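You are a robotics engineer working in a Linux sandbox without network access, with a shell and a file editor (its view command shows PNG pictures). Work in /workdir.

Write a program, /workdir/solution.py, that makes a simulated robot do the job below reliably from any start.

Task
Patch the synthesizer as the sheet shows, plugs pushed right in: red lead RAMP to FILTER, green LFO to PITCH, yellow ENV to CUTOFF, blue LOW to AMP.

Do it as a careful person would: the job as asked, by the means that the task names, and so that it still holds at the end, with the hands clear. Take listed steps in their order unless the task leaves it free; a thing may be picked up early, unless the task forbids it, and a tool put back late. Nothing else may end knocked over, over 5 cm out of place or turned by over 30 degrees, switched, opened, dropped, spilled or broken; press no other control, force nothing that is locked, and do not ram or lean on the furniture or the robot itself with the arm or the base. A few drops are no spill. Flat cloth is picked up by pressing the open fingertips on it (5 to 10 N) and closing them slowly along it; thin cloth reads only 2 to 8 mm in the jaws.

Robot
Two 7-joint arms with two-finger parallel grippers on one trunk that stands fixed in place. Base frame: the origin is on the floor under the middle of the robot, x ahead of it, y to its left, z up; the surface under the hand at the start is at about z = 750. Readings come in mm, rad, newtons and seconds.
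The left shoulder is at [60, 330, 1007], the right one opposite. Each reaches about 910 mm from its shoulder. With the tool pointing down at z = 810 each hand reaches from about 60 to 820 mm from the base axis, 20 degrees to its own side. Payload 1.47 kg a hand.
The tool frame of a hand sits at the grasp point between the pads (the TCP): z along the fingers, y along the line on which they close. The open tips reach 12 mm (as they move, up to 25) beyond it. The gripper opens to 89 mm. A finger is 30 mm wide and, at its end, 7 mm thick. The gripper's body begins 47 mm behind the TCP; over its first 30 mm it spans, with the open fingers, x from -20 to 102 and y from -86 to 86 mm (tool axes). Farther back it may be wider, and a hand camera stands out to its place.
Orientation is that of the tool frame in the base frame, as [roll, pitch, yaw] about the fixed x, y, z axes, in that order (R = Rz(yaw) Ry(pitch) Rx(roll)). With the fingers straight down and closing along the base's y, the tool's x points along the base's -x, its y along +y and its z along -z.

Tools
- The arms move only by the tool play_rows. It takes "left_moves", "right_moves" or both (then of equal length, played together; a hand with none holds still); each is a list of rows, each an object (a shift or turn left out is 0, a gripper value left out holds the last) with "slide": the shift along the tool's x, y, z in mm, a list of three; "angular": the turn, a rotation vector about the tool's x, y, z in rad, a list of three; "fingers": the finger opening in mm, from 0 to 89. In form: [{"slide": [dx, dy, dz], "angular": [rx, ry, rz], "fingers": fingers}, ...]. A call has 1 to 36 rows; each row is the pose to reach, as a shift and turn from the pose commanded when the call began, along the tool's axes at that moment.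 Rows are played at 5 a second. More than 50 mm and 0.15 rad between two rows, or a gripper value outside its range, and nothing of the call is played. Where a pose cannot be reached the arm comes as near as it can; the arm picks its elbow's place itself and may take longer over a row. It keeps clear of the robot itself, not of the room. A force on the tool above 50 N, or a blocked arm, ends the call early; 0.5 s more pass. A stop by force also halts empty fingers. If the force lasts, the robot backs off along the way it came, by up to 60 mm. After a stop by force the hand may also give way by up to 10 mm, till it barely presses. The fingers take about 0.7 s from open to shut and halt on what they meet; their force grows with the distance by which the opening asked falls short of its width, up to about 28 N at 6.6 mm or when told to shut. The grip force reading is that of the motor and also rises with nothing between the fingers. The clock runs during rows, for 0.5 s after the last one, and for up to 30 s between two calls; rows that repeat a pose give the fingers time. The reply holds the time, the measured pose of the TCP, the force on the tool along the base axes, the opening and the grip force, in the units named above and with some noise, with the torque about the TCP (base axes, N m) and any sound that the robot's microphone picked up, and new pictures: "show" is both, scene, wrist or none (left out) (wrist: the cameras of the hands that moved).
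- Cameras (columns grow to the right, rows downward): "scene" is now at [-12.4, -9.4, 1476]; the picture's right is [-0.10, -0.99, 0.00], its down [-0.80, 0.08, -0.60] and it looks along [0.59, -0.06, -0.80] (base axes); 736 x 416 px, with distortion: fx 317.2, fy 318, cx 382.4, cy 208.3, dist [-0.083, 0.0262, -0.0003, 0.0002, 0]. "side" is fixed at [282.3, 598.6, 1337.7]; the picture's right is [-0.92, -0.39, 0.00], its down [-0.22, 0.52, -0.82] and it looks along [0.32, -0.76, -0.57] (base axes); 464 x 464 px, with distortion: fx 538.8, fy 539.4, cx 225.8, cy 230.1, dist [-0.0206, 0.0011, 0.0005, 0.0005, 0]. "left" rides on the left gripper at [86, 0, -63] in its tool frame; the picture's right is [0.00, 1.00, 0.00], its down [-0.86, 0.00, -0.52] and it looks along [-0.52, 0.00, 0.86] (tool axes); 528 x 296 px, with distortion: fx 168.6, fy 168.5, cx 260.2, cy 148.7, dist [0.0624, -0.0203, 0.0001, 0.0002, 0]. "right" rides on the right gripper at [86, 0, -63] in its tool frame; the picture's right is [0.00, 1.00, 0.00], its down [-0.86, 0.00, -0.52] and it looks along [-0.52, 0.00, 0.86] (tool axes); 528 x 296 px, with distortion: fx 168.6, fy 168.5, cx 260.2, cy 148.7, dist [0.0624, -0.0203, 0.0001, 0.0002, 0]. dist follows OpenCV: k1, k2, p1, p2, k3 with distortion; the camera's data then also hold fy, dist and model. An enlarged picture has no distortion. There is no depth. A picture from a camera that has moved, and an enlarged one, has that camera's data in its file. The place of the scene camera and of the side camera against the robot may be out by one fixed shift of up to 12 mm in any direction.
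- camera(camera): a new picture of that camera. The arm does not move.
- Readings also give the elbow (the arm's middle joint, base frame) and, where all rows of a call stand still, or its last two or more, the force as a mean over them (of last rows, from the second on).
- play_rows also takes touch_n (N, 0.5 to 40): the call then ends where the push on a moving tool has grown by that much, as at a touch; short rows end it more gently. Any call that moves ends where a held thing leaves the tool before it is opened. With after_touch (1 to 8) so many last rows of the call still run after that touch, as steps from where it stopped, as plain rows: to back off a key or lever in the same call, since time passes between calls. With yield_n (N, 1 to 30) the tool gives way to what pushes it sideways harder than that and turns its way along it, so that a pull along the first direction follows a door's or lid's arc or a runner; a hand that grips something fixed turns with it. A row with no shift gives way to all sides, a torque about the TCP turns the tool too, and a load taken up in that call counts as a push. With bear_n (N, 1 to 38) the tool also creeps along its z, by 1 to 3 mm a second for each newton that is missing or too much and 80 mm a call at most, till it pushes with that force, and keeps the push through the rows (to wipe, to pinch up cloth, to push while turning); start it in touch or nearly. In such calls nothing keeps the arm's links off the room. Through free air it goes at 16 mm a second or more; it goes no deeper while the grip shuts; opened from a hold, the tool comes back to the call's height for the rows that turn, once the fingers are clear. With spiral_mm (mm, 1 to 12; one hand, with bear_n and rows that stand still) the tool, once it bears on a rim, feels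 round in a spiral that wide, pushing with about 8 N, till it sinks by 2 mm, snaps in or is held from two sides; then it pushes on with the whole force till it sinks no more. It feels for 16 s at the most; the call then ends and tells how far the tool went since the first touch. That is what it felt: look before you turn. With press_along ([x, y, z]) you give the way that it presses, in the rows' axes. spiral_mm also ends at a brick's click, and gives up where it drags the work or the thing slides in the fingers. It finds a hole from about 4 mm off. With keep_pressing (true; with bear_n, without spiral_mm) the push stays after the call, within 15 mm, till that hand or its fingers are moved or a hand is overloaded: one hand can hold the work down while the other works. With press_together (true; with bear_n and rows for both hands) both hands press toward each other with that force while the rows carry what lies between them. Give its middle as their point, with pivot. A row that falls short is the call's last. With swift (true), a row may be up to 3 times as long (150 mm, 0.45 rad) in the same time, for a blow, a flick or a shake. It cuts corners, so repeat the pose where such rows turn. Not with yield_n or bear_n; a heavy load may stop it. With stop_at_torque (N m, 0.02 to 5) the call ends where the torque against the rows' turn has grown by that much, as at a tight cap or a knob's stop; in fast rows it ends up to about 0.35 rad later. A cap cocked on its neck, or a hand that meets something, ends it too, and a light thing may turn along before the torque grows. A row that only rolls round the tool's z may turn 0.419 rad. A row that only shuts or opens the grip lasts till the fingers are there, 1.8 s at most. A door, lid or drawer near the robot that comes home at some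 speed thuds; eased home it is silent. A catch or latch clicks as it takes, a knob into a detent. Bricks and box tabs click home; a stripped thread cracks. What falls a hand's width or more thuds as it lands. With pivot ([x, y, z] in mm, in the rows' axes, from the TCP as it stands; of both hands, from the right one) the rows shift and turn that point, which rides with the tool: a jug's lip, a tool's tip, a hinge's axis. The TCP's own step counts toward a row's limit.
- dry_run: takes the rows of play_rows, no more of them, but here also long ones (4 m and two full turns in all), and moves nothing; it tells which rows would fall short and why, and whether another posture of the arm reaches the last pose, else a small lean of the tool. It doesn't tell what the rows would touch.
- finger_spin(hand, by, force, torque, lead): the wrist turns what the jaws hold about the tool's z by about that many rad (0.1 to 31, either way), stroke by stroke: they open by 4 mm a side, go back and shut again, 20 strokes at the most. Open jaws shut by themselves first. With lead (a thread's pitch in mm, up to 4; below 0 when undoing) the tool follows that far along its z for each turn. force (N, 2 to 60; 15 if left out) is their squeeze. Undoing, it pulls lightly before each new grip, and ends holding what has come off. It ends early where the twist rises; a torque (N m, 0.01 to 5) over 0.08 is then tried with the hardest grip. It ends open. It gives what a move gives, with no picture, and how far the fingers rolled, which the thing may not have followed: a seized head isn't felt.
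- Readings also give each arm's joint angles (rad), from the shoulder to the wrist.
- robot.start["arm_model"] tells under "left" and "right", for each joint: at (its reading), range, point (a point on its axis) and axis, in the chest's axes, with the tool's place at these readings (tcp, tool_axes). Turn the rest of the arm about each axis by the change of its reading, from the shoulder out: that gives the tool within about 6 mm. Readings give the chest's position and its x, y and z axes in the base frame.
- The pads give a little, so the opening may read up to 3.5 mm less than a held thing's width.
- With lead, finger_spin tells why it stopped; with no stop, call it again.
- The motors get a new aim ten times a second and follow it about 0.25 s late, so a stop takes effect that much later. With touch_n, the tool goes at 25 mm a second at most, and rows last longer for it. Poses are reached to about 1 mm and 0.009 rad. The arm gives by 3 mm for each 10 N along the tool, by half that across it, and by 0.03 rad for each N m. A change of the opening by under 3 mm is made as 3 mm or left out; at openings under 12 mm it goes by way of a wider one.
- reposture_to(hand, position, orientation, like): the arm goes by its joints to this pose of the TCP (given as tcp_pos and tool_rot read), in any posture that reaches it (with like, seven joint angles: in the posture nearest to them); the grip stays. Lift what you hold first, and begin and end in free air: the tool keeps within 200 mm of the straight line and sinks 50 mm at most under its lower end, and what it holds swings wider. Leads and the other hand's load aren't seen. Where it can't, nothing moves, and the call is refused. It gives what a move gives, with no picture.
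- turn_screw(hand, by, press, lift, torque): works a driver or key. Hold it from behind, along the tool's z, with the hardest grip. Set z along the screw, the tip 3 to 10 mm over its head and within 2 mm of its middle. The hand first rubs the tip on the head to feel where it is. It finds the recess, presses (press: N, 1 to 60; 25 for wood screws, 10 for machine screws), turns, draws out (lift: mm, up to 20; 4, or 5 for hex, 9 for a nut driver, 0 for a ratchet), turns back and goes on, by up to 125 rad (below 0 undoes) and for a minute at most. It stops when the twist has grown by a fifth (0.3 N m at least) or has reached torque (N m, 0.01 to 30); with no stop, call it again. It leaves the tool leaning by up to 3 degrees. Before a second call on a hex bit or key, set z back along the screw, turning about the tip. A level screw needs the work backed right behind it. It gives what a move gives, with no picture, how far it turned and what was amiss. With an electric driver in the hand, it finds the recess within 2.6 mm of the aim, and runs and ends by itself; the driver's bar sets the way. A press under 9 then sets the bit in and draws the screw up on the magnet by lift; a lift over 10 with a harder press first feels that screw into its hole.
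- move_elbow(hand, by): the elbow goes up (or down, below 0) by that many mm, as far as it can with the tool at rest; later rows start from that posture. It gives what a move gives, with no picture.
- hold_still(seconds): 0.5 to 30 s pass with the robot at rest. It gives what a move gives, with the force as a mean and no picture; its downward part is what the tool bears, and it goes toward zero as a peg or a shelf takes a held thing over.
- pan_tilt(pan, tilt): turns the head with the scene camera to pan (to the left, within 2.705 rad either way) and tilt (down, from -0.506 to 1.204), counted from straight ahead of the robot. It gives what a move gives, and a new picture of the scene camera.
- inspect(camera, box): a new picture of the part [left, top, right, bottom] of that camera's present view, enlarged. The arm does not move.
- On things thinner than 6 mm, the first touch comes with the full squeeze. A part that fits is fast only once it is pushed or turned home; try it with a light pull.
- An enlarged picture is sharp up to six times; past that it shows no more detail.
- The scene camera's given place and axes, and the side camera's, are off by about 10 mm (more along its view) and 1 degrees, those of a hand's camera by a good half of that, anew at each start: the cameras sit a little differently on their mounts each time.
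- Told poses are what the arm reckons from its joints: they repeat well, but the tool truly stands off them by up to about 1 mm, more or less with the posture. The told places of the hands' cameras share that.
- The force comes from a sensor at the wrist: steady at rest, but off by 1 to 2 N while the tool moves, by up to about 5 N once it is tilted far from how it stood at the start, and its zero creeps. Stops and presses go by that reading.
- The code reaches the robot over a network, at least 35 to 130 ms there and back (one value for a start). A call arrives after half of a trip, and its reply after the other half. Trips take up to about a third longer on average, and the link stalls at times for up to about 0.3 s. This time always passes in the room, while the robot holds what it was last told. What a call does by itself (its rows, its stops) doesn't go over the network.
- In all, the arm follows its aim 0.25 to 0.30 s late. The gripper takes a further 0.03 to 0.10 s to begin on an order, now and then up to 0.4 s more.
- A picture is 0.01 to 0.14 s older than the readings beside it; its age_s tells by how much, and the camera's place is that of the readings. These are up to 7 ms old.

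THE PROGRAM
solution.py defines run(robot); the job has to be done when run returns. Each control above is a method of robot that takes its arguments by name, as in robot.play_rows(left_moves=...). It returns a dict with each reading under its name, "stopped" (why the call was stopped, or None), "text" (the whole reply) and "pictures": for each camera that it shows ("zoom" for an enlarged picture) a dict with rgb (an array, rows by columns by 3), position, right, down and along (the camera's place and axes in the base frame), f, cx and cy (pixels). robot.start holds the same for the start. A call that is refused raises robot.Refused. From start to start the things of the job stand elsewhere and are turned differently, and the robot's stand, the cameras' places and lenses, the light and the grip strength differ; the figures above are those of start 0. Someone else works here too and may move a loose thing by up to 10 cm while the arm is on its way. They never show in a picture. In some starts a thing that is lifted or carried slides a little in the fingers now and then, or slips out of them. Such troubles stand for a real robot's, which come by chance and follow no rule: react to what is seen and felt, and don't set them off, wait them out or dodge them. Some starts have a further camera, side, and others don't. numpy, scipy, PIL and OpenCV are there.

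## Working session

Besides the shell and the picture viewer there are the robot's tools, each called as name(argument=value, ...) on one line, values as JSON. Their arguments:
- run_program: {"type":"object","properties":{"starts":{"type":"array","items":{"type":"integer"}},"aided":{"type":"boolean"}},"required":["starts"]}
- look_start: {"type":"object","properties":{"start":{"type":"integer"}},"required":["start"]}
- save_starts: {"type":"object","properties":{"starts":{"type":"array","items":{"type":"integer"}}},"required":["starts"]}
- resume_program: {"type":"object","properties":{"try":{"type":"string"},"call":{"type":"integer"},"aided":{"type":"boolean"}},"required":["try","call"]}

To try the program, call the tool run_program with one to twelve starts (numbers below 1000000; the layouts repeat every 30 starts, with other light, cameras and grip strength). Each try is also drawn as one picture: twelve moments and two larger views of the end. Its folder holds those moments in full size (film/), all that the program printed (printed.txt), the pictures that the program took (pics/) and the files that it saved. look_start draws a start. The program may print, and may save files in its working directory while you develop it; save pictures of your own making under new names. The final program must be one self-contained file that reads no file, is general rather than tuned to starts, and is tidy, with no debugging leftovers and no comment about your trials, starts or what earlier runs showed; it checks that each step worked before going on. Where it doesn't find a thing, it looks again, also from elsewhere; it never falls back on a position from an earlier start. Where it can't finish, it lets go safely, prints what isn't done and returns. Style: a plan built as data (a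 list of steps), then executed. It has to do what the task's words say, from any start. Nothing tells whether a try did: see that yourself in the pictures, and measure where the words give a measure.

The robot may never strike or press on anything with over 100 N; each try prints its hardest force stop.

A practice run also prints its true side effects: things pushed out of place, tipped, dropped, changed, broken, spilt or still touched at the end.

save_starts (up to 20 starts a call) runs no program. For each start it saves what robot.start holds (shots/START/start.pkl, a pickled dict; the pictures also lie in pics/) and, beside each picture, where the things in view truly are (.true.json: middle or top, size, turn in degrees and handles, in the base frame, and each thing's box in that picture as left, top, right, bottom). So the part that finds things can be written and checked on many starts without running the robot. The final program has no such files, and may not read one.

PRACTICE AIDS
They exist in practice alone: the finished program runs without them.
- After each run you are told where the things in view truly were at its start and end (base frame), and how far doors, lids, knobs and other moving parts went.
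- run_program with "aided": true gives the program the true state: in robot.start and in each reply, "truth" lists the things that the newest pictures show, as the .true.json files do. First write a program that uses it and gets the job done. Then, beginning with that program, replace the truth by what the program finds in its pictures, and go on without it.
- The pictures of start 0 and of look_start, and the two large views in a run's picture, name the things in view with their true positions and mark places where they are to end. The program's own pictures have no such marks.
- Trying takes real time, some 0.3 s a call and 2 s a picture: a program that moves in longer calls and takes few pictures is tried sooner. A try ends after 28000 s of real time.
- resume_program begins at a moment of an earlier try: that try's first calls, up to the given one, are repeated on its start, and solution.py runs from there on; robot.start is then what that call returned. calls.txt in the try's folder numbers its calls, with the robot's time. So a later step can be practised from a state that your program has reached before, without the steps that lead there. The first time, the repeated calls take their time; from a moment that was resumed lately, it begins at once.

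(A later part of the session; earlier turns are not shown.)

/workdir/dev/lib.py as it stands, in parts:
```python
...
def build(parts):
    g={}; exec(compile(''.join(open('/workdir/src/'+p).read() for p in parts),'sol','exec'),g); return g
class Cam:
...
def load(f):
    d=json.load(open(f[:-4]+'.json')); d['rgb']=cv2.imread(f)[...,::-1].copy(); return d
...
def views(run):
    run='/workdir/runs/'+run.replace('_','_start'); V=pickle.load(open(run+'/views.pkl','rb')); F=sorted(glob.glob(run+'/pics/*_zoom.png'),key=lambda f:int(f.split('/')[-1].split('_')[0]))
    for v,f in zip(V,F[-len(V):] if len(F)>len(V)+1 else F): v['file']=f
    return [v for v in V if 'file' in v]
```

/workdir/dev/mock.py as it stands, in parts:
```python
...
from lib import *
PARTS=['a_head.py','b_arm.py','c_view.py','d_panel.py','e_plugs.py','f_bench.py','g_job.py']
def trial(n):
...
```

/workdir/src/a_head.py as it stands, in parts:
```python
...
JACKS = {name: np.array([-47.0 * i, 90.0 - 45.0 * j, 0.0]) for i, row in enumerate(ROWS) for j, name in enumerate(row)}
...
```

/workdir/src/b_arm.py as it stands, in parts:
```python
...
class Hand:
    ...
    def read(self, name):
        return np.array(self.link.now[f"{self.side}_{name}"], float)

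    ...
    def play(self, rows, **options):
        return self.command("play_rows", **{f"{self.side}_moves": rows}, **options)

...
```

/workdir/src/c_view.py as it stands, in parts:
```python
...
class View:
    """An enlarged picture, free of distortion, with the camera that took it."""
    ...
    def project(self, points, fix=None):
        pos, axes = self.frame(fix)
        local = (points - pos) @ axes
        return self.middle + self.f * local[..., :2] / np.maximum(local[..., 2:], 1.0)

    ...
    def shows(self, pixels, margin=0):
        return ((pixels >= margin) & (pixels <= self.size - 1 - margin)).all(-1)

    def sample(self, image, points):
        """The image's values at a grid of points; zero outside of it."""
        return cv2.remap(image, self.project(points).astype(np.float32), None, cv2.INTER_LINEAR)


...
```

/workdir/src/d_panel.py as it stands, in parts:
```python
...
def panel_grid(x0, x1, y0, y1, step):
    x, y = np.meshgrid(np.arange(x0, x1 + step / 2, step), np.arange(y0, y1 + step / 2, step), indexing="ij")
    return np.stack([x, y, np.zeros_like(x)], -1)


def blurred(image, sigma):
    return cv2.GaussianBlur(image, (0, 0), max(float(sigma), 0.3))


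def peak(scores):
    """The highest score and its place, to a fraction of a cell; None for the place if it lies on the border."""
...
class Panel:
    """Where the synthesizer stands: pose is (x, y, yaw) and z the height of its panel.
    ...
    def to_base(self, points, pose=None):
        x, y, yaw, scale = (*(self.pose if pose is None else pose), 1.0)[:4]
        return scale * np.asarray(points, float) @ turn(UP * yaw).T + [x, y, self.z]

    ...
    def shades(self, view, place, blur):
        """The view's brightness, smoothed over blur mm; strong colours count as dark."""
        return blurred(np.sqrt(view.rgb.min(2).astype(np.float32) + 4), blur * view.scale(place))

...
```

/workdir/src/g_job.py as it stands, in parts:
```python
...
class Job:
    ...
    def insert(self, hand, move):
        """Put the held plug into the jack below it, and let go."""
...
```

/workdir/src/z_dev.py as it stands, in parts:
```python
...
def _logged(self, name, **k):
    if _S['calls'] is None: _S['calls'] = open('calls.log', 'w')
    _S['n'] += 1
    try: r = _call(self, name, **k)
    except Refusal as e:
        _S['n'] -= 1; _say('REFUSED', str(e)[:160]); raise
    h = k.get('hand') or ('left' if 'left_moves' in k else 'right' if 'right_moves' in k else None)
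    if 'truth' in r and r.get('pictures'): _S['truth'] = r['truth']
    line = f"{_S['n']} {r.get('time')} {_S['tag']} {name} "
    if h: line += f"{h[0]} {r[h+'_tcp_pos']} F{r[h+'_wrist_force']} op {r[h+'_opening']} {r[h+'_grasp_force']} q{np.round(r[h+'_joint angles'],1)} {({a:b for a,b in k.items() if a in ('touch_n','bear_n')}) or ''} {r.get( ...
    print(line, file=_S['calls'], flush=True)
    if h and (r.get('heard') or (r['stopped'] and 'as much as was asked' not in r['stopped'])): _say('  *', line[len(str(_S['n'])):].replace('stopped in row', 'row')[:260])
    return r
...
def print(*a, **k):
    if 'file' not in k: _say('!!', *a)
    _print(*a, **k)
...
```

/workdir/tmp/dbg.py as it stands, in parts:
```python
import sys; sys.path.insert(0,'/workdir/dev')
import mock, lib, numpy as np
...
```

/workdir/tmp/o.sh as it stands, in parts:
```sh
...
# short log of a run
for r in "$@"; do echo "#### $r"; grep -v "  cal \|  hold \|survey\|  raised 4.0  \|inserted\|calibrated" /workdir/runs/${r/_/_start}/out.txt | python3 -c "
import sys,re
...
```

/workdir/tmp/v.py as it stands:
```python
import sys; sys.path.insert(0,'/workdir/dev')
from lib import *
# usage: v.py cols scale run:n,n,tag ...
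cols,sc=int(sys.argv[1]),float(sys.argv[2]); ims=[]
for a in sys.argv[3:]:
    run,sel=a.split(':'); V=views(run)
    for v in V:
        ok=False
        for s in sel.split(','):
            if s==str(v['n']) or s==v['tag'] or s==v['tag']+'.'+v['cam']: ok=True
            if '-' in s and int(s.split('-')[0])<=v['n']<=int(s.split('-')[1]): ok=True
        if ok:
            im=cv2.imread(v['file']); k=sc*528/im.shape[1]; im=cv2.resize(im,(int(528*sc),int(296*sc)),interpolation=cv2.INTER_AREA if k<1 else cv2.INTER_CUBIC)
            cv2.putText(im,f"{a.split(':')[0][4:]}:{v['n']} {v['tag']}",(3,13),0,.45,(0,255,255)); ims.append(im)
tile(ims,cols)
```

View /workdir/tmp/m.png

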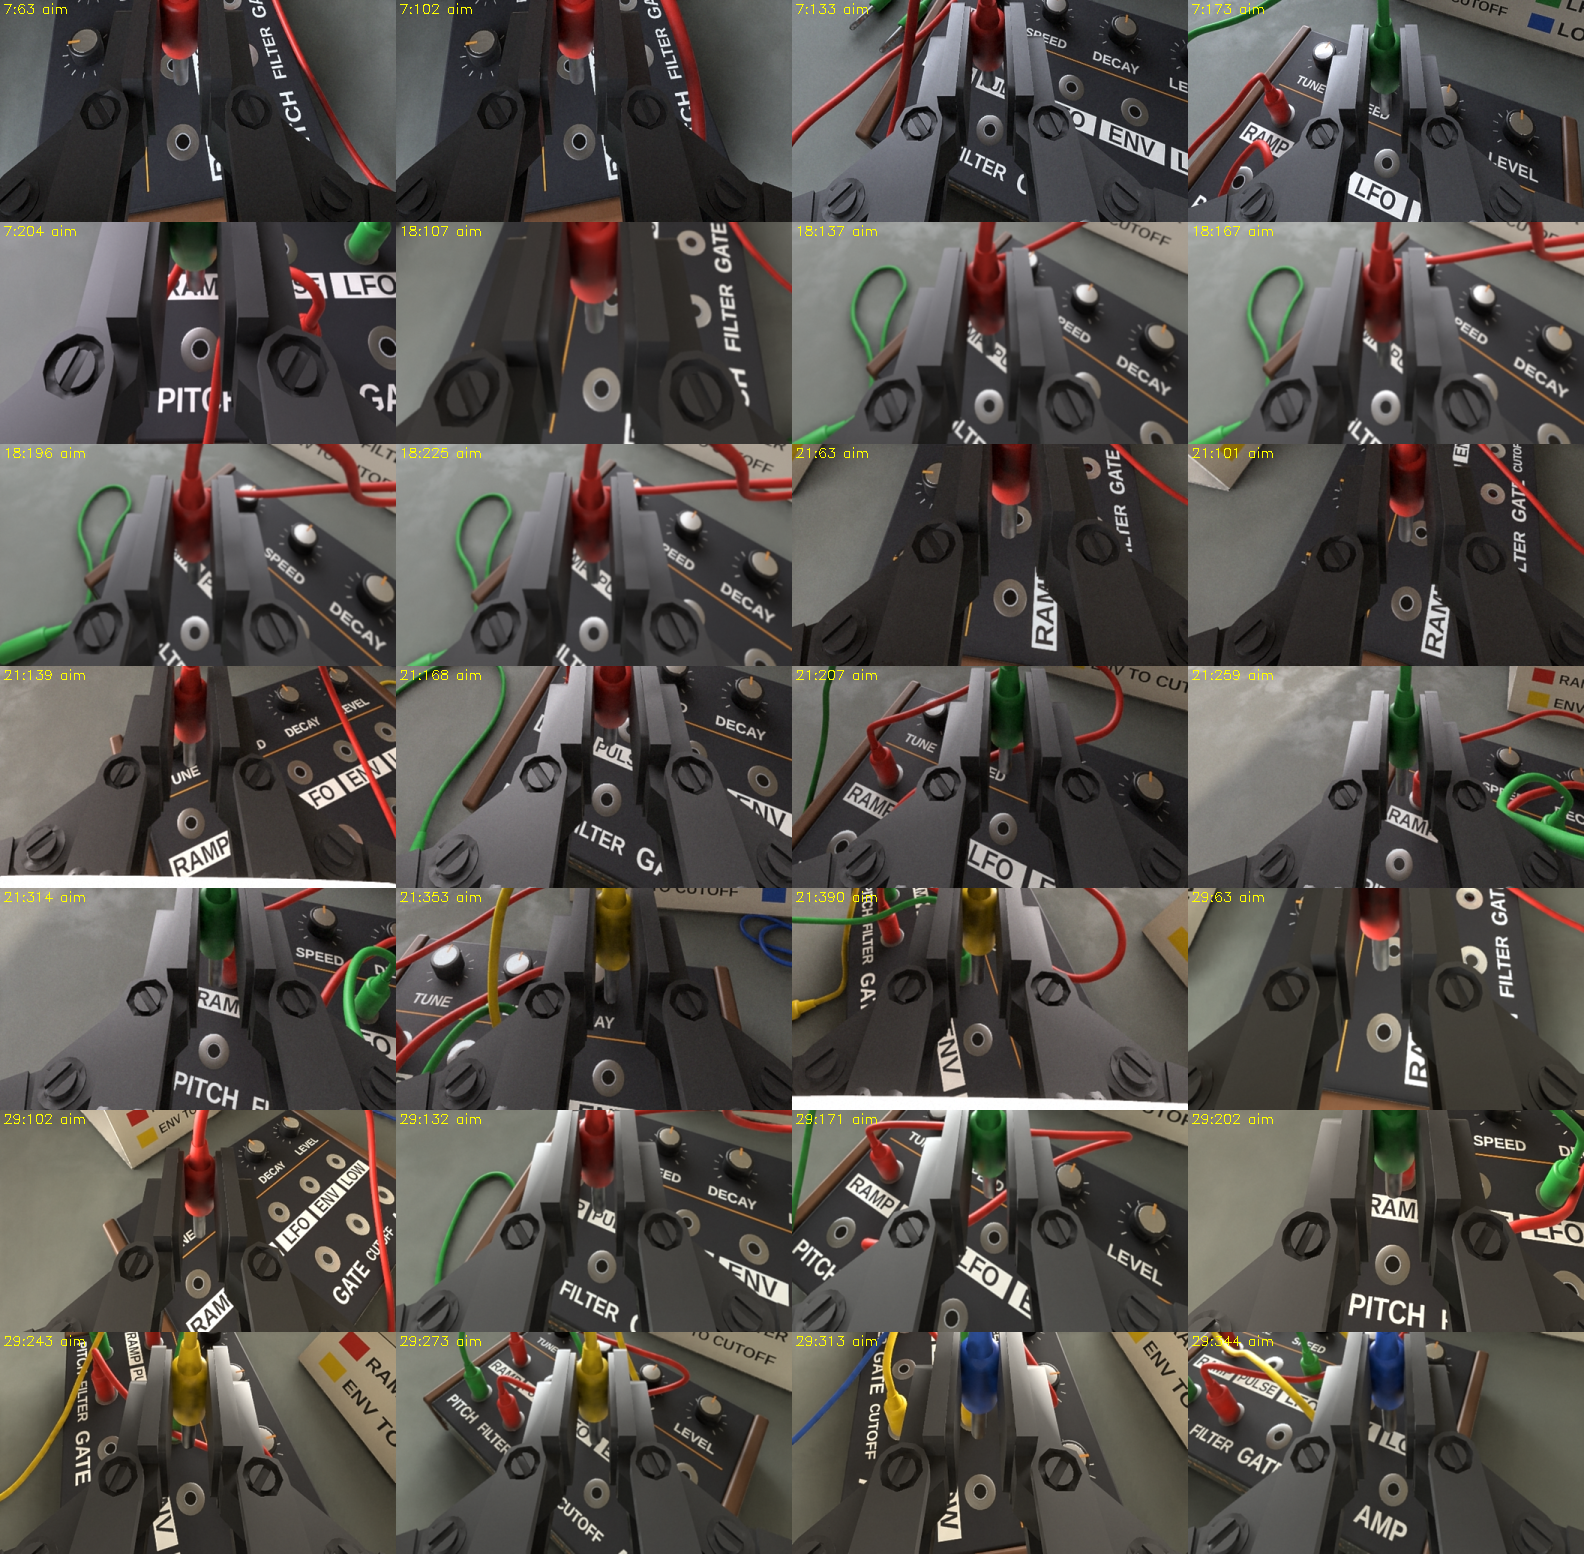

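```bash
cd /workdir && cat > tmp/j.py <<'E'
import sys,re; sys.path.insert(0,'/workdir/dev')
from lib import *
G=build(['a_head.py','b_arm.py','c_view.py','d_panel.py','e_plugs.py','f_bench.py']); globals().update(G)
def mk(v):
    c=Cam(v['cam']); c.fix=v['fix']; return View(c,load(v['file']))
for run in sys.argv[1:]:
    log=open('/workdir/runs/'+run.replace('_','_start')+'/out.txt').read()
    steps=[(int(a),b) for a,b in re.findall(r'\[(\d+) \d+\] ==  \w+ (\w+)',log)]
    seen={int(a):b for a,b in re.findall(r'\[(\d+) \d+\]   jack (.*)',log)}
    for v in views(run):
        if v['tag']!='aim': continue
        jack=[b for a,b in steps if a<v['n']][-1]; view=mk(v); p=Panel(); p.pose,p.z=v['panel']
        mark=JACKS[jack]; o=[]
        image=p.shades(view,p.to_base(np.zeros(3)),0.4)
        for half in (10.,8.):
            slack=6.; x=half+slack; grid=p.to_base(panel_grid(-x,x,-x,x,.5)+mark)
            r=np.hypot(*panel_grid(-half,half,-half,half,.5)[...,:2].T).astype(np.float32)
            pat=blurred(((r>3.8)&(r<9.2)).astype(np.float32),1.5)
            sc,cell=peak(cv2.matchTemplate(view.sample(image,grid),pat,cv2.TM_CCOEFF_NORMED))
            o.append(f"{sc:.2f} {None if cell is None else cell*.5-slack}")
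        print(run,v['n'],jack,'in' if view.shows(view.project(grid[[0,0,-1,-1],[0,-1,0,-1]])).all() else 'OUT',*o,'| was',seen.get(v['n']))
E
python3 tmp/j.py 014_7 014_18 014_21 014_5 014_9 014_24
```

```text
014_7 63 RAMP in 0.78 [ 0.27 -1.2 ] 0.79 [ 0.26 -1.19] | was None
014_7 102 RAMP in 0.79 [ 0.21 -1.12] 0.78 [ 0.2  -1.09] | was [-0.  -1.1  0. ]
014_7 133 FILTER in 0.79 [-1.45 -0.02] 0.76 [-1.65 -0.11] | was [-1.2  0.2  0. ]
014_7 173 LFO in 0.81 [0.09 0.61] 0.76 [-0.06  0.46] | was [-0.1  0.6  0. ]
014_7 204 PITCH in 0.73 [-1.32  0.13] 0.70 [-1.5  -0.06] | was [-1.   0.5  0. ]
014_18 107 RAMP in 0.94 [-2.36 -0.95] 0.91 [-2.35 -0.99] | was [-2.7 -0.6  0. ]
014_18 137 FILTER OUT 0.90 [ 0.09 -0.32] 0.86 [-0.04 -0.49] | was None
014_18 167 FILTER OUT 0.90 [ 0.37 -0.32] 0.86 [ 0.24 -0.45] | was None
014_18 196 FILTER OUT 0.89 [ 0.32 -0.3 ] 0.85 [ 0.21 -0.42] | was None
014_18 225 FILTER OUT 0.90 [ 0.16 -0.4 ] 0.86 [ 0.03 -0.55] | was None
014_21 63 RAMP in 0.77 [-0.91 -0.01] 0.76 [-0.86 -0.02] | was None
014_21 101 RAMP in 0.77 [-0.7  -0.16] 0.74 [-0.68 -0.19] | was None
014_21 139 RAMP in 0.74 [0.86 1.5 ] 0.70 [0.77 1.33] | was [0.4 2.  0. ]
014_21 168 FILTER in 0.80 [-1.33  1.16] 0.76 [-1.5   1.08] | was [-0.9  1.3  0. ]
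014_21 207 LFO in 0.79 [-0.05  2.35] 0.74 [-0.17  2.14] | was [-0.1  2.3  0. ]
014_21 259 PITCH OUT 0.82 [-2.16  2.02] 0.74 [-2.33  1.88] | was None
014_21 314 PITCH in 0.80 [-2.18  1.54] 0.75 [-2.34  1.41] | was [-1.6  1.8  0. ]
014_21 353 ENV OUT 0.77 [1.18 2.75] 0.74 [1.08 2.52] | was None
014_21 390 ENV in 0.73 [-0.35 -0.49] 0.71 [-0.6  -0.58] | was [-0.5 -0.7  0. ]
014_5 63 RAMP in 0.73 [0.42 0.75] 0.71 [0.23 0.58] | was [0.1 1.3 0. ]
014_5 74 RAMP in 0.30 [-0.47  1.07] 0.15 None | was None
014_5 111 RAMP in 0.86 [-0.69  0.82] 0.81 [-0.73  0.88] | was None
014_5 146 FILTER in 0.50 [-0.07 -1.05] 0.56 [-0.61 -0.16] | was None
014_5 204 LFO in 0.76 [-0.08  0.6 ] 0.73 [-0.2   0.36] | was [-0.2  0.5  0. ]
014_5 235 PITCH in 0.55 [-0.97  0.06] 0.60 [-0.97  0.02] | was None
014_5 250 PITCH in 0.44 [-5.01 -2.4 ] 0.38 [-5.17 -3.08] | was None
014_9 65 RAMP in 0.92 [-0.81 -1.12] 0.89 [-0.76 -1.1 ] | was [-1.5 -1.   0. ]
014_9 97 FILTER in 0.86 [-0.5   0.07] 0.82 [-0.65 -0.05] | was None
014_9 128 FILTER in 0.87 [-0.64 -0.16] 0.84 [-0.78 -0.21] | was [-0.1  0.   0. ]
014_9 167 LFO in 0.84 [ 0.02 -0.11] 0.80 [-0.14 -0.22] | was [-0.2 -0.1  0. ]
014_9 198 PITCH in 0.85 [-0.74  0.15] 0.82 [-0.84  0.08] | was [-0.3  0.6  0. ]
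014_9 253 ENV in 0.92 [-0.23 -0.08] 0.91 [-0.34 -0.05] | was [-0.5 -0.2  0. ]
014_9 284 CUTOFF in 0.86 [-0.67 -0.11] 0.85 [-0.8 -0.2] | was [-0.1 -0.1  0. ]
014_9 323 LOW in 0.95 [ 1.55 -0.92] 0.93 [ 1.54 -0.89] | was [ 1.3 -1.4  0. ]
014_9 330 LOW in 0.95 [ 1.55 -0.79] 0.93 [ 1.53 -0.75] | was [ 1.3 -1.3  0. ]
014_9 341 LOW in 0.77 [ 1.38 -1.1 ] 0.66 [ 1.39 -0.94] | was None
014_9 380 LOW in 0.95 [ 1.52 -0.56] 0.92 [ 1.53 -0.54] | was [ 1.3 -1.1  0. ]
014_9 387 LOW in 0.76 [ 1.39 -0.75] 0.64 [ 1.41 -0.57] | was None
014_9 426 LOW in 0.85 [0.24 0.19] 0.83 [0.1  0.06] | was [ 0.  -0.2  0. ]
014_9 457 AMP in 0.93 [ 0.19 -1.14] 0.92 [ 0.22 -1.12] | was [ 0.3 -1.1  0. ]
014_24 63 RAMP in 0.91 [ 0.86 -1.61] 0.89 [ 0.9  -1.58] | was [ 0.6 -1.5  0. ]
014_24 122 FILTER in 0.82 [-0.16 -0.41] 0.79 [-0.31 -0.6 ] | was [ 0.1 -0.4  0. ]
014_24 177 LFO in 0.67 [ 0.79 -0.34] 0.68 [ 0.67 -0.34] | was [ 0.4 -0.3  0. ]
014_24 188 LFO in 0.39 [ 1.06 -0.29] 0.44 [-0.12 -0.81] | was None
014_24 241 LFO in 0.73 [ 1.69 -0.52] 0.67 [ 1.52 -0.76] | was [ 1.5 -0.6  0. ]
014_24 277 PITCH in 0.80 [ 0.01 -0.59] 0.77 [-0.13 -0.8 ] | was [ 0.3 -0.5  0. ]
014_24 352 ENV in 0.29 [0.35 3.84] 0.27 [-0.4   4.27] | was None
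```

```bash
cd /workdir && sh() { awk -v a=$2 -v b=$3 '$1>=a && $1<=b' runs/014_start$1/calls.log | sed 's/play_rows//; s/stopped in row/row/; s/q\[[^]]*\]//' | cut -c1-200; echo; }; sh 5 60 74; sh 5 235 262; sh 9 323 341; sh 9 455 464; sh 24 175 203
```

```text
60 119.6 carry  l [663.3, 105.2, 943.1] F[-1.9, -3.3, 5.3] op 13.7 27.9     
61 None carry inspect 
62 None check_hold inspect 
63 None aim inspect 
64 123.8 insert  l [663.2, 106.9, 874.6] F[-1.8, -3.1, 5.2] op 13.7 27.8  {'touch_n': 6.0}   
65 126.2 insert  l [664.0, 106.5, 863.9] F[-2.0, -3.0, 6.0] op 13.7 28.2  {'touch_n': 4.0}  row 9 (left hand): the force on the tool changed by as much as was asked; the commanded pose now li 
66 143.2 insert  l [665.6, 112.3, 824.1] F[-1.8, -3.2, 6.8] op 13.7 27.7  {'bear_n': 25}  row 5 (left hand): it sank and bears again, or is held from two sides; the commanded pose is now th [[1.7, 5.7
67 144.7 insert  l [666.4, 111.8, 823.6] F[-1.8, -3.5, 5.5] op 19.6 0.1     
68 145.8 insert  l [665.9, 112.0, 831.9] F[-1.9, -3.3, 5.2] op 19.6 0.2     
69 147.5 insert  l [666.1, 111.9, 832.2] F[-1.6, -3.2, 5.4] op 13.9 27.7     
70 165.0 insert  l [666.7, 112.4, 827.8] F[-0.4, -3.0, 12.4] op 13.9 28.0  {'bear_n': 25}   [[-0.1, 0.1, -1.0]]
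71 167.1 insert  l [663.6, 112.7, 856.9] F[-1.7, -2.9, 5.3] op 13.9 27.5     
72 168.6 insert  l [664.0, 106.5, 943.0] F[-1.6, -3.7, 5.0] op 13.9 27.9     
73 None check_hold inspect 
74 None aim inspect 

235 None aim inspect 
236 519.8 insert  r [619.2, 114.7, 875.7] F[-1.1, -0.6, -0.1] op 13.7 28.1  {'touch_n': 6.0}   
237 521.6 sweep  r [619.2, 114.7, 862.9] F[-1.1, -0.5, 0.0] op 13.7 27.3  {'touch_n': 4.0}   
238 531.2 sweep  r [634.2, 110.9, 865.3] F[-1.2, -1.7, 1.7] op 13.7 28.7  {'touch_n': 6.0}   
239 532.2 sweep  r [633.3, 112.0, 872.2] F[-0.9, -0.2, -0.2] op 13.7 27.8     
240 533.3 sweep  r [619.7, 114.3, 870.8] F[-1.2, -0.4, -0.5] op 13.7 27.7     
241 535.2 insert  r [619.3, 114.7, 864.2] F[-1.3, -0.2, -0.5] op 13.7 28.0  {'touch_n': 4.0}  row 6 (right hand): the force on the tool changed by as much as was asked; the commanded pose now l 
242 540.3 insert  r [614.2, 115.3, 835.5] F[-0.7, 0.6, 0.1] op 13.7 27.4  {'bear_n': 25}  row 5 (right hand): it sank and bears again, or is held from two sides; the commanded pose is now t [[-5.4, 0.
243 542.0 insert  r [614.2, 115.3, 835.6] F[-1.1, -0.6, 0.0] op 19.6 0.0     
244 543.1 insert  r [613.9, 115.4, 843.5] F[-0.8, -0.7, -0.2] op 19.6 0.0     
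245 544.8 insert  r [613.9, 115.4, 843.4] F[-1.3, -0.7, -0.1] op 13.7 28.0     
246 562.1 insert  r [614.0, 115.2, 842.7] F[0.6, 0.3, 7.6] op 13.7 27.9  {'bear_n': 25}   [[-0.1, -0.4, -0.6]]
247 564.2 insert  r [611.7, 114.1, 870.5] F[-1.4, -0.7, -1.0] op 13.7 28.3     
248 565.7 insert  r [618.5, 114.7, 942.2] F[-1.3, -0.6, -0.5] op 13.7 27.5     
249 None check_hold inspect 
250 None aim inspect 
251 569.6 insert  r [615.4, 114.5, 878.3] F[-1.3, -0.4, -0.3] op 13.7 27.9  {'touch_n': 6.0}   
252 571.3 sweep  r [616.4, 115.0, 869.2] F[-2.4, -1.2, 2.5] op 13.7 27.7  {'touch_n': 4.0}   
253 580.9 sweep  r [630.0, 112.2, 865.5] F[-1.3, -0.2, -0.7] op 13.7 27.9  {'touch_n': 6.0}   
254 582.0 sweep  r [630.1, 112.0, 874.3] F[-1.2, -0.6, -0.4] op 13.7 28.7     
255 583.1 sweep  r [615.5, 114.4, 873.4] F[-1.7, -0.1, -0.4] op 13.7 28.3     
256 585.2 insert  r [616.7, 114.5, 865.1] F[-1.2, -0.4, -0.3] op 13.7 27.9  {'touch_n': 4.0}  row 7 (right hand): the force on the tool changed by as much as was asked; the commanded pose now l 
257 592.6 insert  r [626.8, 115.3, 824.9] F[-1.5, 0.0, 1.4] op 13.7 28.5  {'bear_n': 25}  row 5 (right hand): it sank and bears again, or is held from two sides; the commanded pose is now t [[9.2, 0.8
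258 594.3 insert  r [627.5, 114.6, 824.7] F[-1.0, 0.3, 2.6] op 19.6 0.0     
259 595.4 insert  r [627.0, 114.6, 831.8] F[-1.1, -0.3, 0.3] op 19.6 0.0     
260 597.3 insert  r [628.0, 115.0, 834.1] F[-1.6, -0.1, 1.1] op 0.0 22.2    row 3 (right hand): the held thing left the tool; the commanded pose is now the measured one 
261 614.6 insert  r [628.1, 116.9, 834.2] F[-1.7, -0.7, 8.5] op 0.0 22.3  {'bear_n': 25}   [[-0.1, 1.1, -0.1]]
262 616.8 let_go  r [628.1, 116.6, 834.4] F[-1.4, -0.2, -0.3] op 28.1 0.2     

323 None aim inspect 
324 637.2 insert  r [592.4, -34.1, 872.7] F[0.6, -0.1, -1.2] op 14.1 27.9  {'touch_n': 6.0}   
325 639.5 insert  r [592.9, -35.4, 861.9] F[0.6, 0.5, -0.7] op 14.1 28.0  {'touch_n': 4.0}  row 9 (right hand): the force on the tool changed by as much as was asked; the commanded pose now l 
326 656.7 insert  r [588.0, -38.0, 859.6] F[2.7, -2.7, 7.1] op 13.5 28.4  {'bear_n': 25}   [[-4.8, -2.6, -2.5]]
327 658.7 insert  r [584.2, -35.5, 890.0] F[0.4, 0.0, -1.4] op 13.5 27.6     
328 659.9 insert  r [593.7, -34.6, 939.9] F[0.6, 0.1, -1.8] op 13.5 28.3     
329 None check_hold inspect 
330 None aim inspect 
331 663.6 insert  r [593.5, -35.2, 872.5] F[0.4, 0.1, -1.7] op 13.5 27.8  {'touch_n': 6.0}   
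332 665.2 sweep  r [593.3, -34.4, 861.9] F[0.4, 0.2, -1.6] op 13.5 28.1  {'touch_n': 4.0}   
333 674.8 sweep  r [608.2, -37.3, 861.6] F[0.4, 0.2, -1.5] op 13.5 27.3  {'touch_n': 6.0}   
334 675.8 sweep  r [608.0, -37.0, 869.7] F[0.5, -0.2, -1.7] op 13.5 27.6     
335 676.8 sweep  r [593.1, -35.1, 867.8] F[0.8, -0.2, -1.4] op 13.5 27.8     
336 678.6 insert  r [593.4, -35.0, 860.4] F[0.9, 0.3, -0.6] op 13.5 27.7  {'touch_n': 4.0}  row 6 (right hand): the force on the tool changed by as much as was asked; the commanded pose now l 
337 695.8 insert  r [594.8, -37.8, 857.4] F[1.7, 2.0, 6.1] op 13.5 28.1  {'bear_n': 25}   [[1.2, -2.9, -2.8]]
338 697.9 insert  r [593.7, -40.4, 887.4] F[0.6, 0.3, -1.6] op 13.5 27.3     
339 699.0 insert  r [593.2, -34.3, 941.0] F[0.4, 0.1, -1.7] op 13.5 27.5     
340 None check_hold inspect 
341 None aim inspect 

455 None carry inspect 
456 None check_hold inspect 
457 None aim inspect 
458 951.8 insert  r [539.3, -35.5, 874.5] F[0.4, -0.3, -0.7] op 14.1 27.9  {'touch_n': 6.0}   
459 955.2 insert  r [540.0, -34.5, 854.6] F[0.3, -0.3, -1.3] op 14.1 28.0  {'touch_n': 4.0}  row 14 (right hand): the force on the tool changed by as much as was asked; the commanded pose now  
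460 959.0 insert  r [540.8, -42.9, 825.0] F[0.2, -0.4, 0.7] op 13.5 27.8  {'bear_n': 25}  row 5 (right hand): it sank and bears again, or is held from two sides; the commanded pose is now t [[0.4, -6.
461 960.5 insert  r [540.7, -43.0, 825.0] F[0.0, -0.7, -0.5] op 19.5 0.0     
462 961.5 insert  r [541.2, -43.3, 832.8] F[0.3, -0.5, -0.8] op 19.5 0.1     
463 963.3 insert  r [541.3, -43.2, 832.9] F[0.5, -0.5, -0.6] op 6.0 27.1     
464 980.7 insert  r [542.4, -45.0, 825.9] F[0.8, -1.3, 7.5] op 6.0 26.6  {'bear_n': 25}   [[0.6, -1.1, -3.1]]

175 None carry inspect 
176 None check_hold inspect 
177 None aim inspect 
178 337.1 insert  l [569.8, -128.6, 872.6] F[2.5, 0.9, 2.6] op 13.9 27.8  {'touch_n': 6.0}   
179 342.1 insert  l [570.5, -129.5, 835.2] F[2.2, 1.2, 3.2] op 13.9 27.9  {'touch_n': 4.0}  row 22 (left hand): the force on the tool changed by as much as was asked; the commanded pose now l 
180 359.5 insert  l [569.4, -123.7, 830.8] F[-0.2, -2.1, 10.4] op 13.5 27.7  {'bear_n': 25}   [[-1.4, 5.7, -2.2]]
181 362.1 insert  l [568.7, -124.7, 831.7] F[2.4, 0.9, 2.3] op 19.5 0.0     
182 363.1 insert  l [571.3, -119.4, 832.6] F[2.9, 0.2, 1.9] op 19.5 0.1     
183 364.7 insert  l [571.3, -119.5, 832.8] F[2.6, 0.3, 2.2] op 14.5 27.6     
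184 382.4 insert  l [569.5, -119.3, 826.5] F[4.0, 1.4, 7.4] op 13.9 27.8  {'bear_n': 25}   [[-2.5, 0.3, -2.9]]
185 384.4 insert  l [566.9, -117.9, 854.8] F[3.1, 1.2, 1.9] op 13.9 27.7     
186 385.8 insert  l [569.9, -129.3, 940.7] F[2.7, 1.1, 1.9] op 13.9 27.7     
187 None check_hold inspect 
188 None aim inspect 
189 389.5 insert  l [571.6, -127.8, 872.9] F[2.8, 1.3, 1.6] op 13.9 27.7  {'touch_n': 6.0}   
190 391.1 sweep  l [572.2, -128.1, 860.8] F[2.6, 0.9, 2.3] op 13.9 27.5  {'touch_n': 4.0}   
191 400.6 sweep  l [586.5, -129.8, 861.4] F[2.5, 1.1, 2.1] op 13.9 28.5  {'touch_n': 6.0}   
192 401.6 sweep  l [586.5, -129.8, 869.6] F[2.7, 1.3, 1.9] op 13.9 27.7     
193 402.6 sweep  l [572.5, -127.8, 867.5] F[2.7, 1.0, 2.2] op 13.9 28.1     
194 407.2 insert  l [572.1, -127.7, 830.5] F[2.8, 1.0, 3.2] op 13.9 28.1  {'touch_n': 4.0}   
195 424.6 insert  l [576.0, -122.2, 825.4] F[-0.7, -0.9, 10.7] op 13.9 27.5  {'bear_n': 25}   [[3.6, 5.6, -2.2]]
196 426.7 insert  l [576.4, -122.2, 825.7] F[2.4, 0.9, 3.0] op 20.1 0.1     
197 427.7 insert  l [577.2, -117.9, 827.9] F[2.5, 1.0, 2.0] op 20.1 0.0     
198 429.3 insert  l [577.1, -118.4, 828.4] F[1.8, 0.1, 2.6] op 14.5 27.3     
199 446.7 insert  l [577.0, -119.6, 825.8] F[2.2, -0.3, 10.3] op 13.9 28.3  {'bear_n': 25}   [[-0.5, 0.1, -0.4]]
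200 448.7 insert  l [576.2, -117.6, 855.5] F[2.4, 1.2, 2.3] op 13.9 28.1     
201 450.1 insert  l [572.0, -128.4, 940.2] F[2.5, 0.9, 1.8] op 13.9 28.8     
202 None check_hold inspect 
203 452.3 put_down reposture_to l [556.2, -76.0, 982.0] F[1.9, 0.9, 1.3] op 13.9 27.7     
```

```bash
cd /workdir && python3 tmp/v.py 4 0.75 014_5:60-75,108-111,144-146,233-266 014_9:321-341,455-469 014_24:175-204
```

```text
(no output)
```

View /workdir/tmp/m.png

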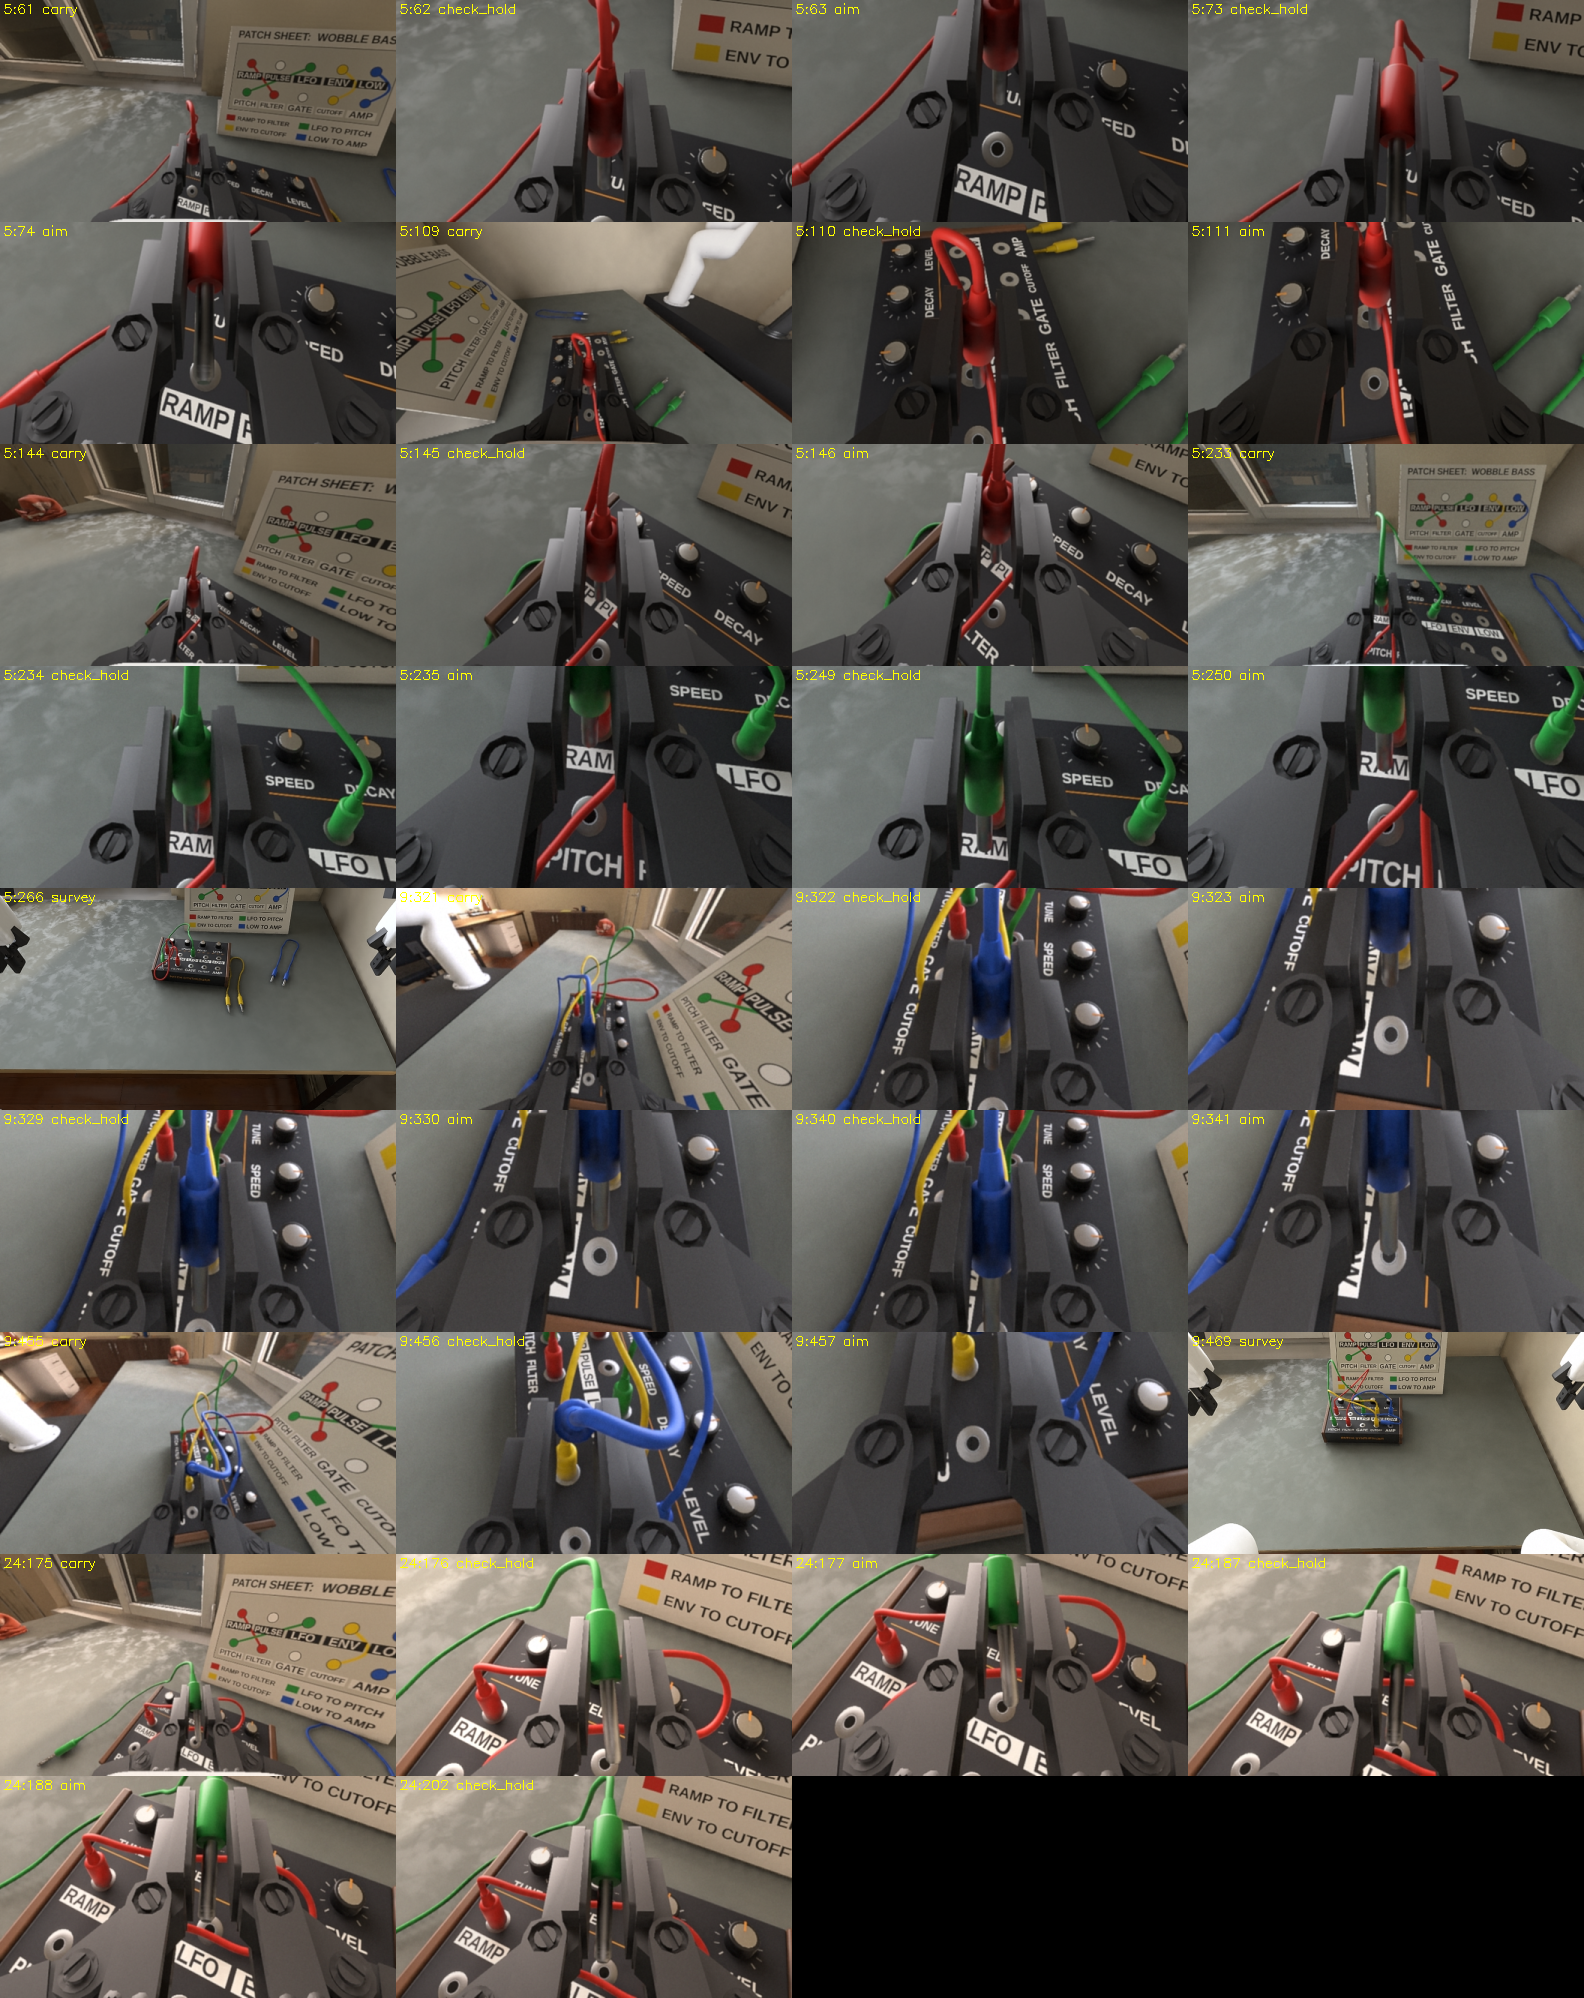

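```bash
cd /workdir && for s in 5 9 24 21; do echo "## $s"; grep "hold\|shut" runs/014_start$s/out.txt | sed 's/along.across.z//; s/dz .*//' | awk '{$2="";printf "%s%s", ($3=="shut"?"\n":" |"), $0}' | sed 's/  */ /g; s/hold err//g' | cut -c1-330; echo; done
```

```text
## 5

[48 shut 13.9 28.0 err [ 1.8 -0.6 1.8] yaw 1 slope 0/0 |[49  [ 1.8 -0.2 0.2] yaw 1 slope 0/0 |[62  [ 0.8 -0.2 2.3] tilt 8/0 |[73  [ 3.1 -0.1 -8.9] yaw -3 slope -1/87
[96 shut 13.9 27.7 err [-1.5 -0.5 1.8] yaw 180 slope 0/0 |[97  [-1.5 -0.2 1.8] yaw 180 slope 0/0 |[110  [0.5 1.8 1.4] tilt 1/0
[138 shut 13.9 28.0 err [ 1.7 -0.3 1.8] yaw 1 slope 0/0 |[139  [1.7 0.2 1.8] yaw 1 slope 0/0 |[145  [-1.2 -0.6 1.2] tilt 0/0
[174 shut 13.9 28.3 err [ 2. -0.6 1.9] yaw 1 slope 0/1 |[175  [2.4 0.2 0.5] yaw -0 slope 0/1 |[203  [-0.3 0.5 1.4] tilt 4/0
[227 shut 13.7 27.9 err [ 3.2 -2.1 1.7] yaw -0 slope 0/0 |[228  [ 3.1 -0.8 1.7] yaw 0 slope 1/0 |[234  [-2.1 -0.6 2.1] tilt 2/0 |[249  [-0.4 -0.5 4.5] tilt 9/7

## 9

[50 shut 14.1 27.7 err [-1. 0.5 0.2] yaw -0 slope 0/0 |[51  [-0.5 -0.4 -0. ] yaw 0 slope 0/0 |[64  [-0.4 -0.5 -0.8] tilt 1/0
[89 shut 14.1 28.0 err [-0.7 -0.2 0.3] yaw -180 slope 0/0 |[90  [-1. 0.4 0.6] yaw -180 slope 0/0 |[96  [-0.9 1. 2. ] tilt 1/0
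[121 shut 13.5 27.7 err [-1.6 -0.4 0.4] yaw -180 slope 0/0 |[122  [-1.3 0.1 0.3] yaw -180 slope 0/0 |[127  [-0.6 0.8 1.8] tilt 3/0
[152 shut 14.1 28.4 err [-0.9 -0.1 0.2] yaw -0 slope 0/0 |[153  [-0.9 0.2 -0.1] yaw -0 slope 0/0 |[166  [ 0.1 0.3 -1.1] tilt 2/0
[190 shut 14.1 27.8 err [-1.1 -0.3 0.2] yaw -178 slope 8/8 |[191  [-1.1 -0.3 0.2] yaw -178 slope 8/8 |[197  [0.1 0.1 1.7] tilt 1/0
[223 shut 14.1 27.8 err [0.5 0.6 0.3] yaw -0 slope 0/-0 |[224  [0.5 0.4 0.4] yaw -0 slope 0/-0 |[252  [-0.2 1.2 1.8] tilt 3/0
[276 shut 14.1 28.0 err [1.2 1.2 0.2] yaw -157 slope 8/7 |[277  [0.5 0.4 0.2] yaw -153 slope 8/7 |[283  [-0.4 -0.7 -0.9] tilt 0/0
[308 shut 14.1 27.7 err [1.3 0.2 0.6] yaw 0 slope 0/2 |[309  [1.3 0.2 0.5] yaw 0 slope 0/2 |[322  [-0.4 1.8 1.9] tilt 6/0 |[329  [-1. 4.1 0.3] tilt 15/0 |[340  [-1.4 8.3 0.3] tilt 24/0
[365 shut 14.1 28.3 err [1.5 0.5 0.3] yaw 1 slope 0/0 |[366  [1.5 0.5 0.4] yaw 1 slope 0/0 |[379  [-0.2 2.5 2.1] tilt 9/0 |[386  [-1. 8.3 0.2] tilt 25/0
[411 shut 14.1 28.2 err [-1.4 0.3 0.2] yaw -0 slope 0/-0 |[412  [-1.4 -0.2 -0.1] yaw -0 slope -1/-0 |[425  [-0.6 -0.4 -1. ] tilt 5/0
[450 shut 14.1 28.2 err [-0.8 0.8 0.3] yaw 180 slope 8/8 |[451  [-0.7 -0.3 0.3] yaw -179 slope 8/8 |[456  [10.4 -1.8 -2.4] yaw -48 slope 59/90

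## 24

[48 shut 13.9 28.4 err [-1.1 -0.3 -0.5] yaw 0 slope 0/0 |[49  [-1.1 0.1 0.6] yaw -0 slope 0/0 |[62  [ 0.1 -0.5 -1. ] tilt 1/0
[89 shut 13.9 27.9 err [-1.1 -0. -1. ] yaw -6 slope 8/3 |[90  [-1.1 -0. -1.2] yaw -6 slope 8/3
[114 shut 13.9 27.4 err [-0.6 0.3 -0.4] yaw -1 slope 0/0 |[115  [-0.6 0.6 0.5] yaw 1 slope -1/0 |[121  [-0.3 -0.1 -0.7] tilt 1/0
[146 shut 13.9 27.7 err [-0.8 -0.4 -0.5] yaw 0 slope 0/0 |[147  [-0.8 -0. 0.5] yaw -0 slope 0/0 |[176  [-1.3 0.2 -0.8] yaw 62 slope 19/90 |[187  [-4.6 -0.6 -3.5] yaw 24 slope 3/90 |[208 !! push a green plug into LFO: the hand does not hold the green plug by its barrel
[226 shut 13.9 27.6 err [-0.6 -0.1 -0.4] yaw -1 slope 0/0 |[227  [-0.6 -0.2 0.6] yaw -2 slope 0/0 |[240  [-0.6 0.1 -1.1] tilt 1/0
[269 shut 13.5 27.8 err [ 0.3 -0.3 -0.5] yaw -180 slope 0/0 |[270  [0.9 0. 0.6] yaw -177 slope 0/0 |[276  [-0.5 -0.5 -0.3] tilt 1/0
[302 shut 13.9 27.6 err [ 1.2 0.9 -0.4] yaw 1 slope 0/0 |[303 !! push a yellow plug into ENV: the hand does not hold the yellow plug by its barrel
[322 shut 13.9 27.5 err [ 0.5 0.7 -0.4] yaw 1 slope 0/0 |[323  [0.1 0. 0.3] yaw 0 slope 0/0 |[351  [-0. 0.2 0.3] tilt 2/0

## 21

[48 shut 13.9 27.9 err [0.8 0.9 1.1] yaw 0 slope 0/0 |[49  [0.8 0.8 1.3] yaw 1 slope 0/0 |[62  [0.3 0.1 1.5] tilt 5/0
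[86 shut 13.9 27.7 err [1.5 0.9 0.8] yaw 4 slope 8/6 |[87  [1.5 0.6 0.8] yaw 4 slope 8/6 |[100  [0.2 1.3 1.6] tilt 0/0
[124 shut 13.7 27.9 err [4.2 1.1 1. ] yaw 7 slope 8/8 |[125  [4.7 0.4 1. ] yaw 7 slope 7/8 |[138  [-0.1 0.1 3.8] tilt 0/0
[161 shut 13.9 27.8 err [ 1.8 -0.3 0.9] yaw -7 slope 21/19 |[162  [ 1.8 -0.3 0.9] yaw -7 slope 21/19 |[167  [0.9 0.5 1.1] tilt 2/0
[192 shut 13.9 27.7 err [2.2 0.5 1.1] yaw -0 slope 0/0 |[193  [ 1.3 -0. 0.8] yaw 1 slope 0/0 |[206  [ 0.2 -0.1 1.2] tilt 1/0
[231 shut 13.9 27.7 err [-1.9 -0.3 1.1] yaw 180 slope 0/0 |[232 !! push a green plug into PITCH: the hand does not hold the green plug by its barrel
[251 shut 13.7 27.8 err [-1.7 -0.4 0.9] yaw -178 slope 1/0 |[252  [-1.7 -0.5 1.3] yaw -179 slope 0/0 |[258  [-0.6 -0.4 1.8] tilt 0/0
[282 shut 13.9 28.0 err [-1.4 -0.5 1.1] yaw 179 slope 0/0 |[283  [-1.4 -0.3 1.2] yaw 177 slope 0/-0
[307 shut 13.9 28.1 err [-1.4 -1.1 1.1] yaw 179 slope 0/0 |[308  [-0.9 -0.5 1.2] yaw 175 slope -1/0 |[313  [-0.4 -0.2 1.1] tilt 2/0
[338 shut 13.9 27.9 err [ 1.5 -0.2 1.1] yaw -0 slope 0/0 |[339  [ 1.5 -0.1 1.2] yaw -0 slope 0/0 |[352  [0.6 0.3 1.7] tilt 1/0
[375 shut 13.7 27.8 err [4.1 1.2 1.6] yaw -2 slope 0/3 |[376  [ 4.3 -0.1 1.6] yaw 0 slope 0/3 |[389  [ 0. -1.6 4.4] tilt 4/0
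```

```bash
cd /workdir && python3 tmp/v.py 4 0.75 014_24:303,366-373 014_21:232,400-422 014_6:103 014_23:142 014_7:218,241,245-248
```

```text
(no output)
```

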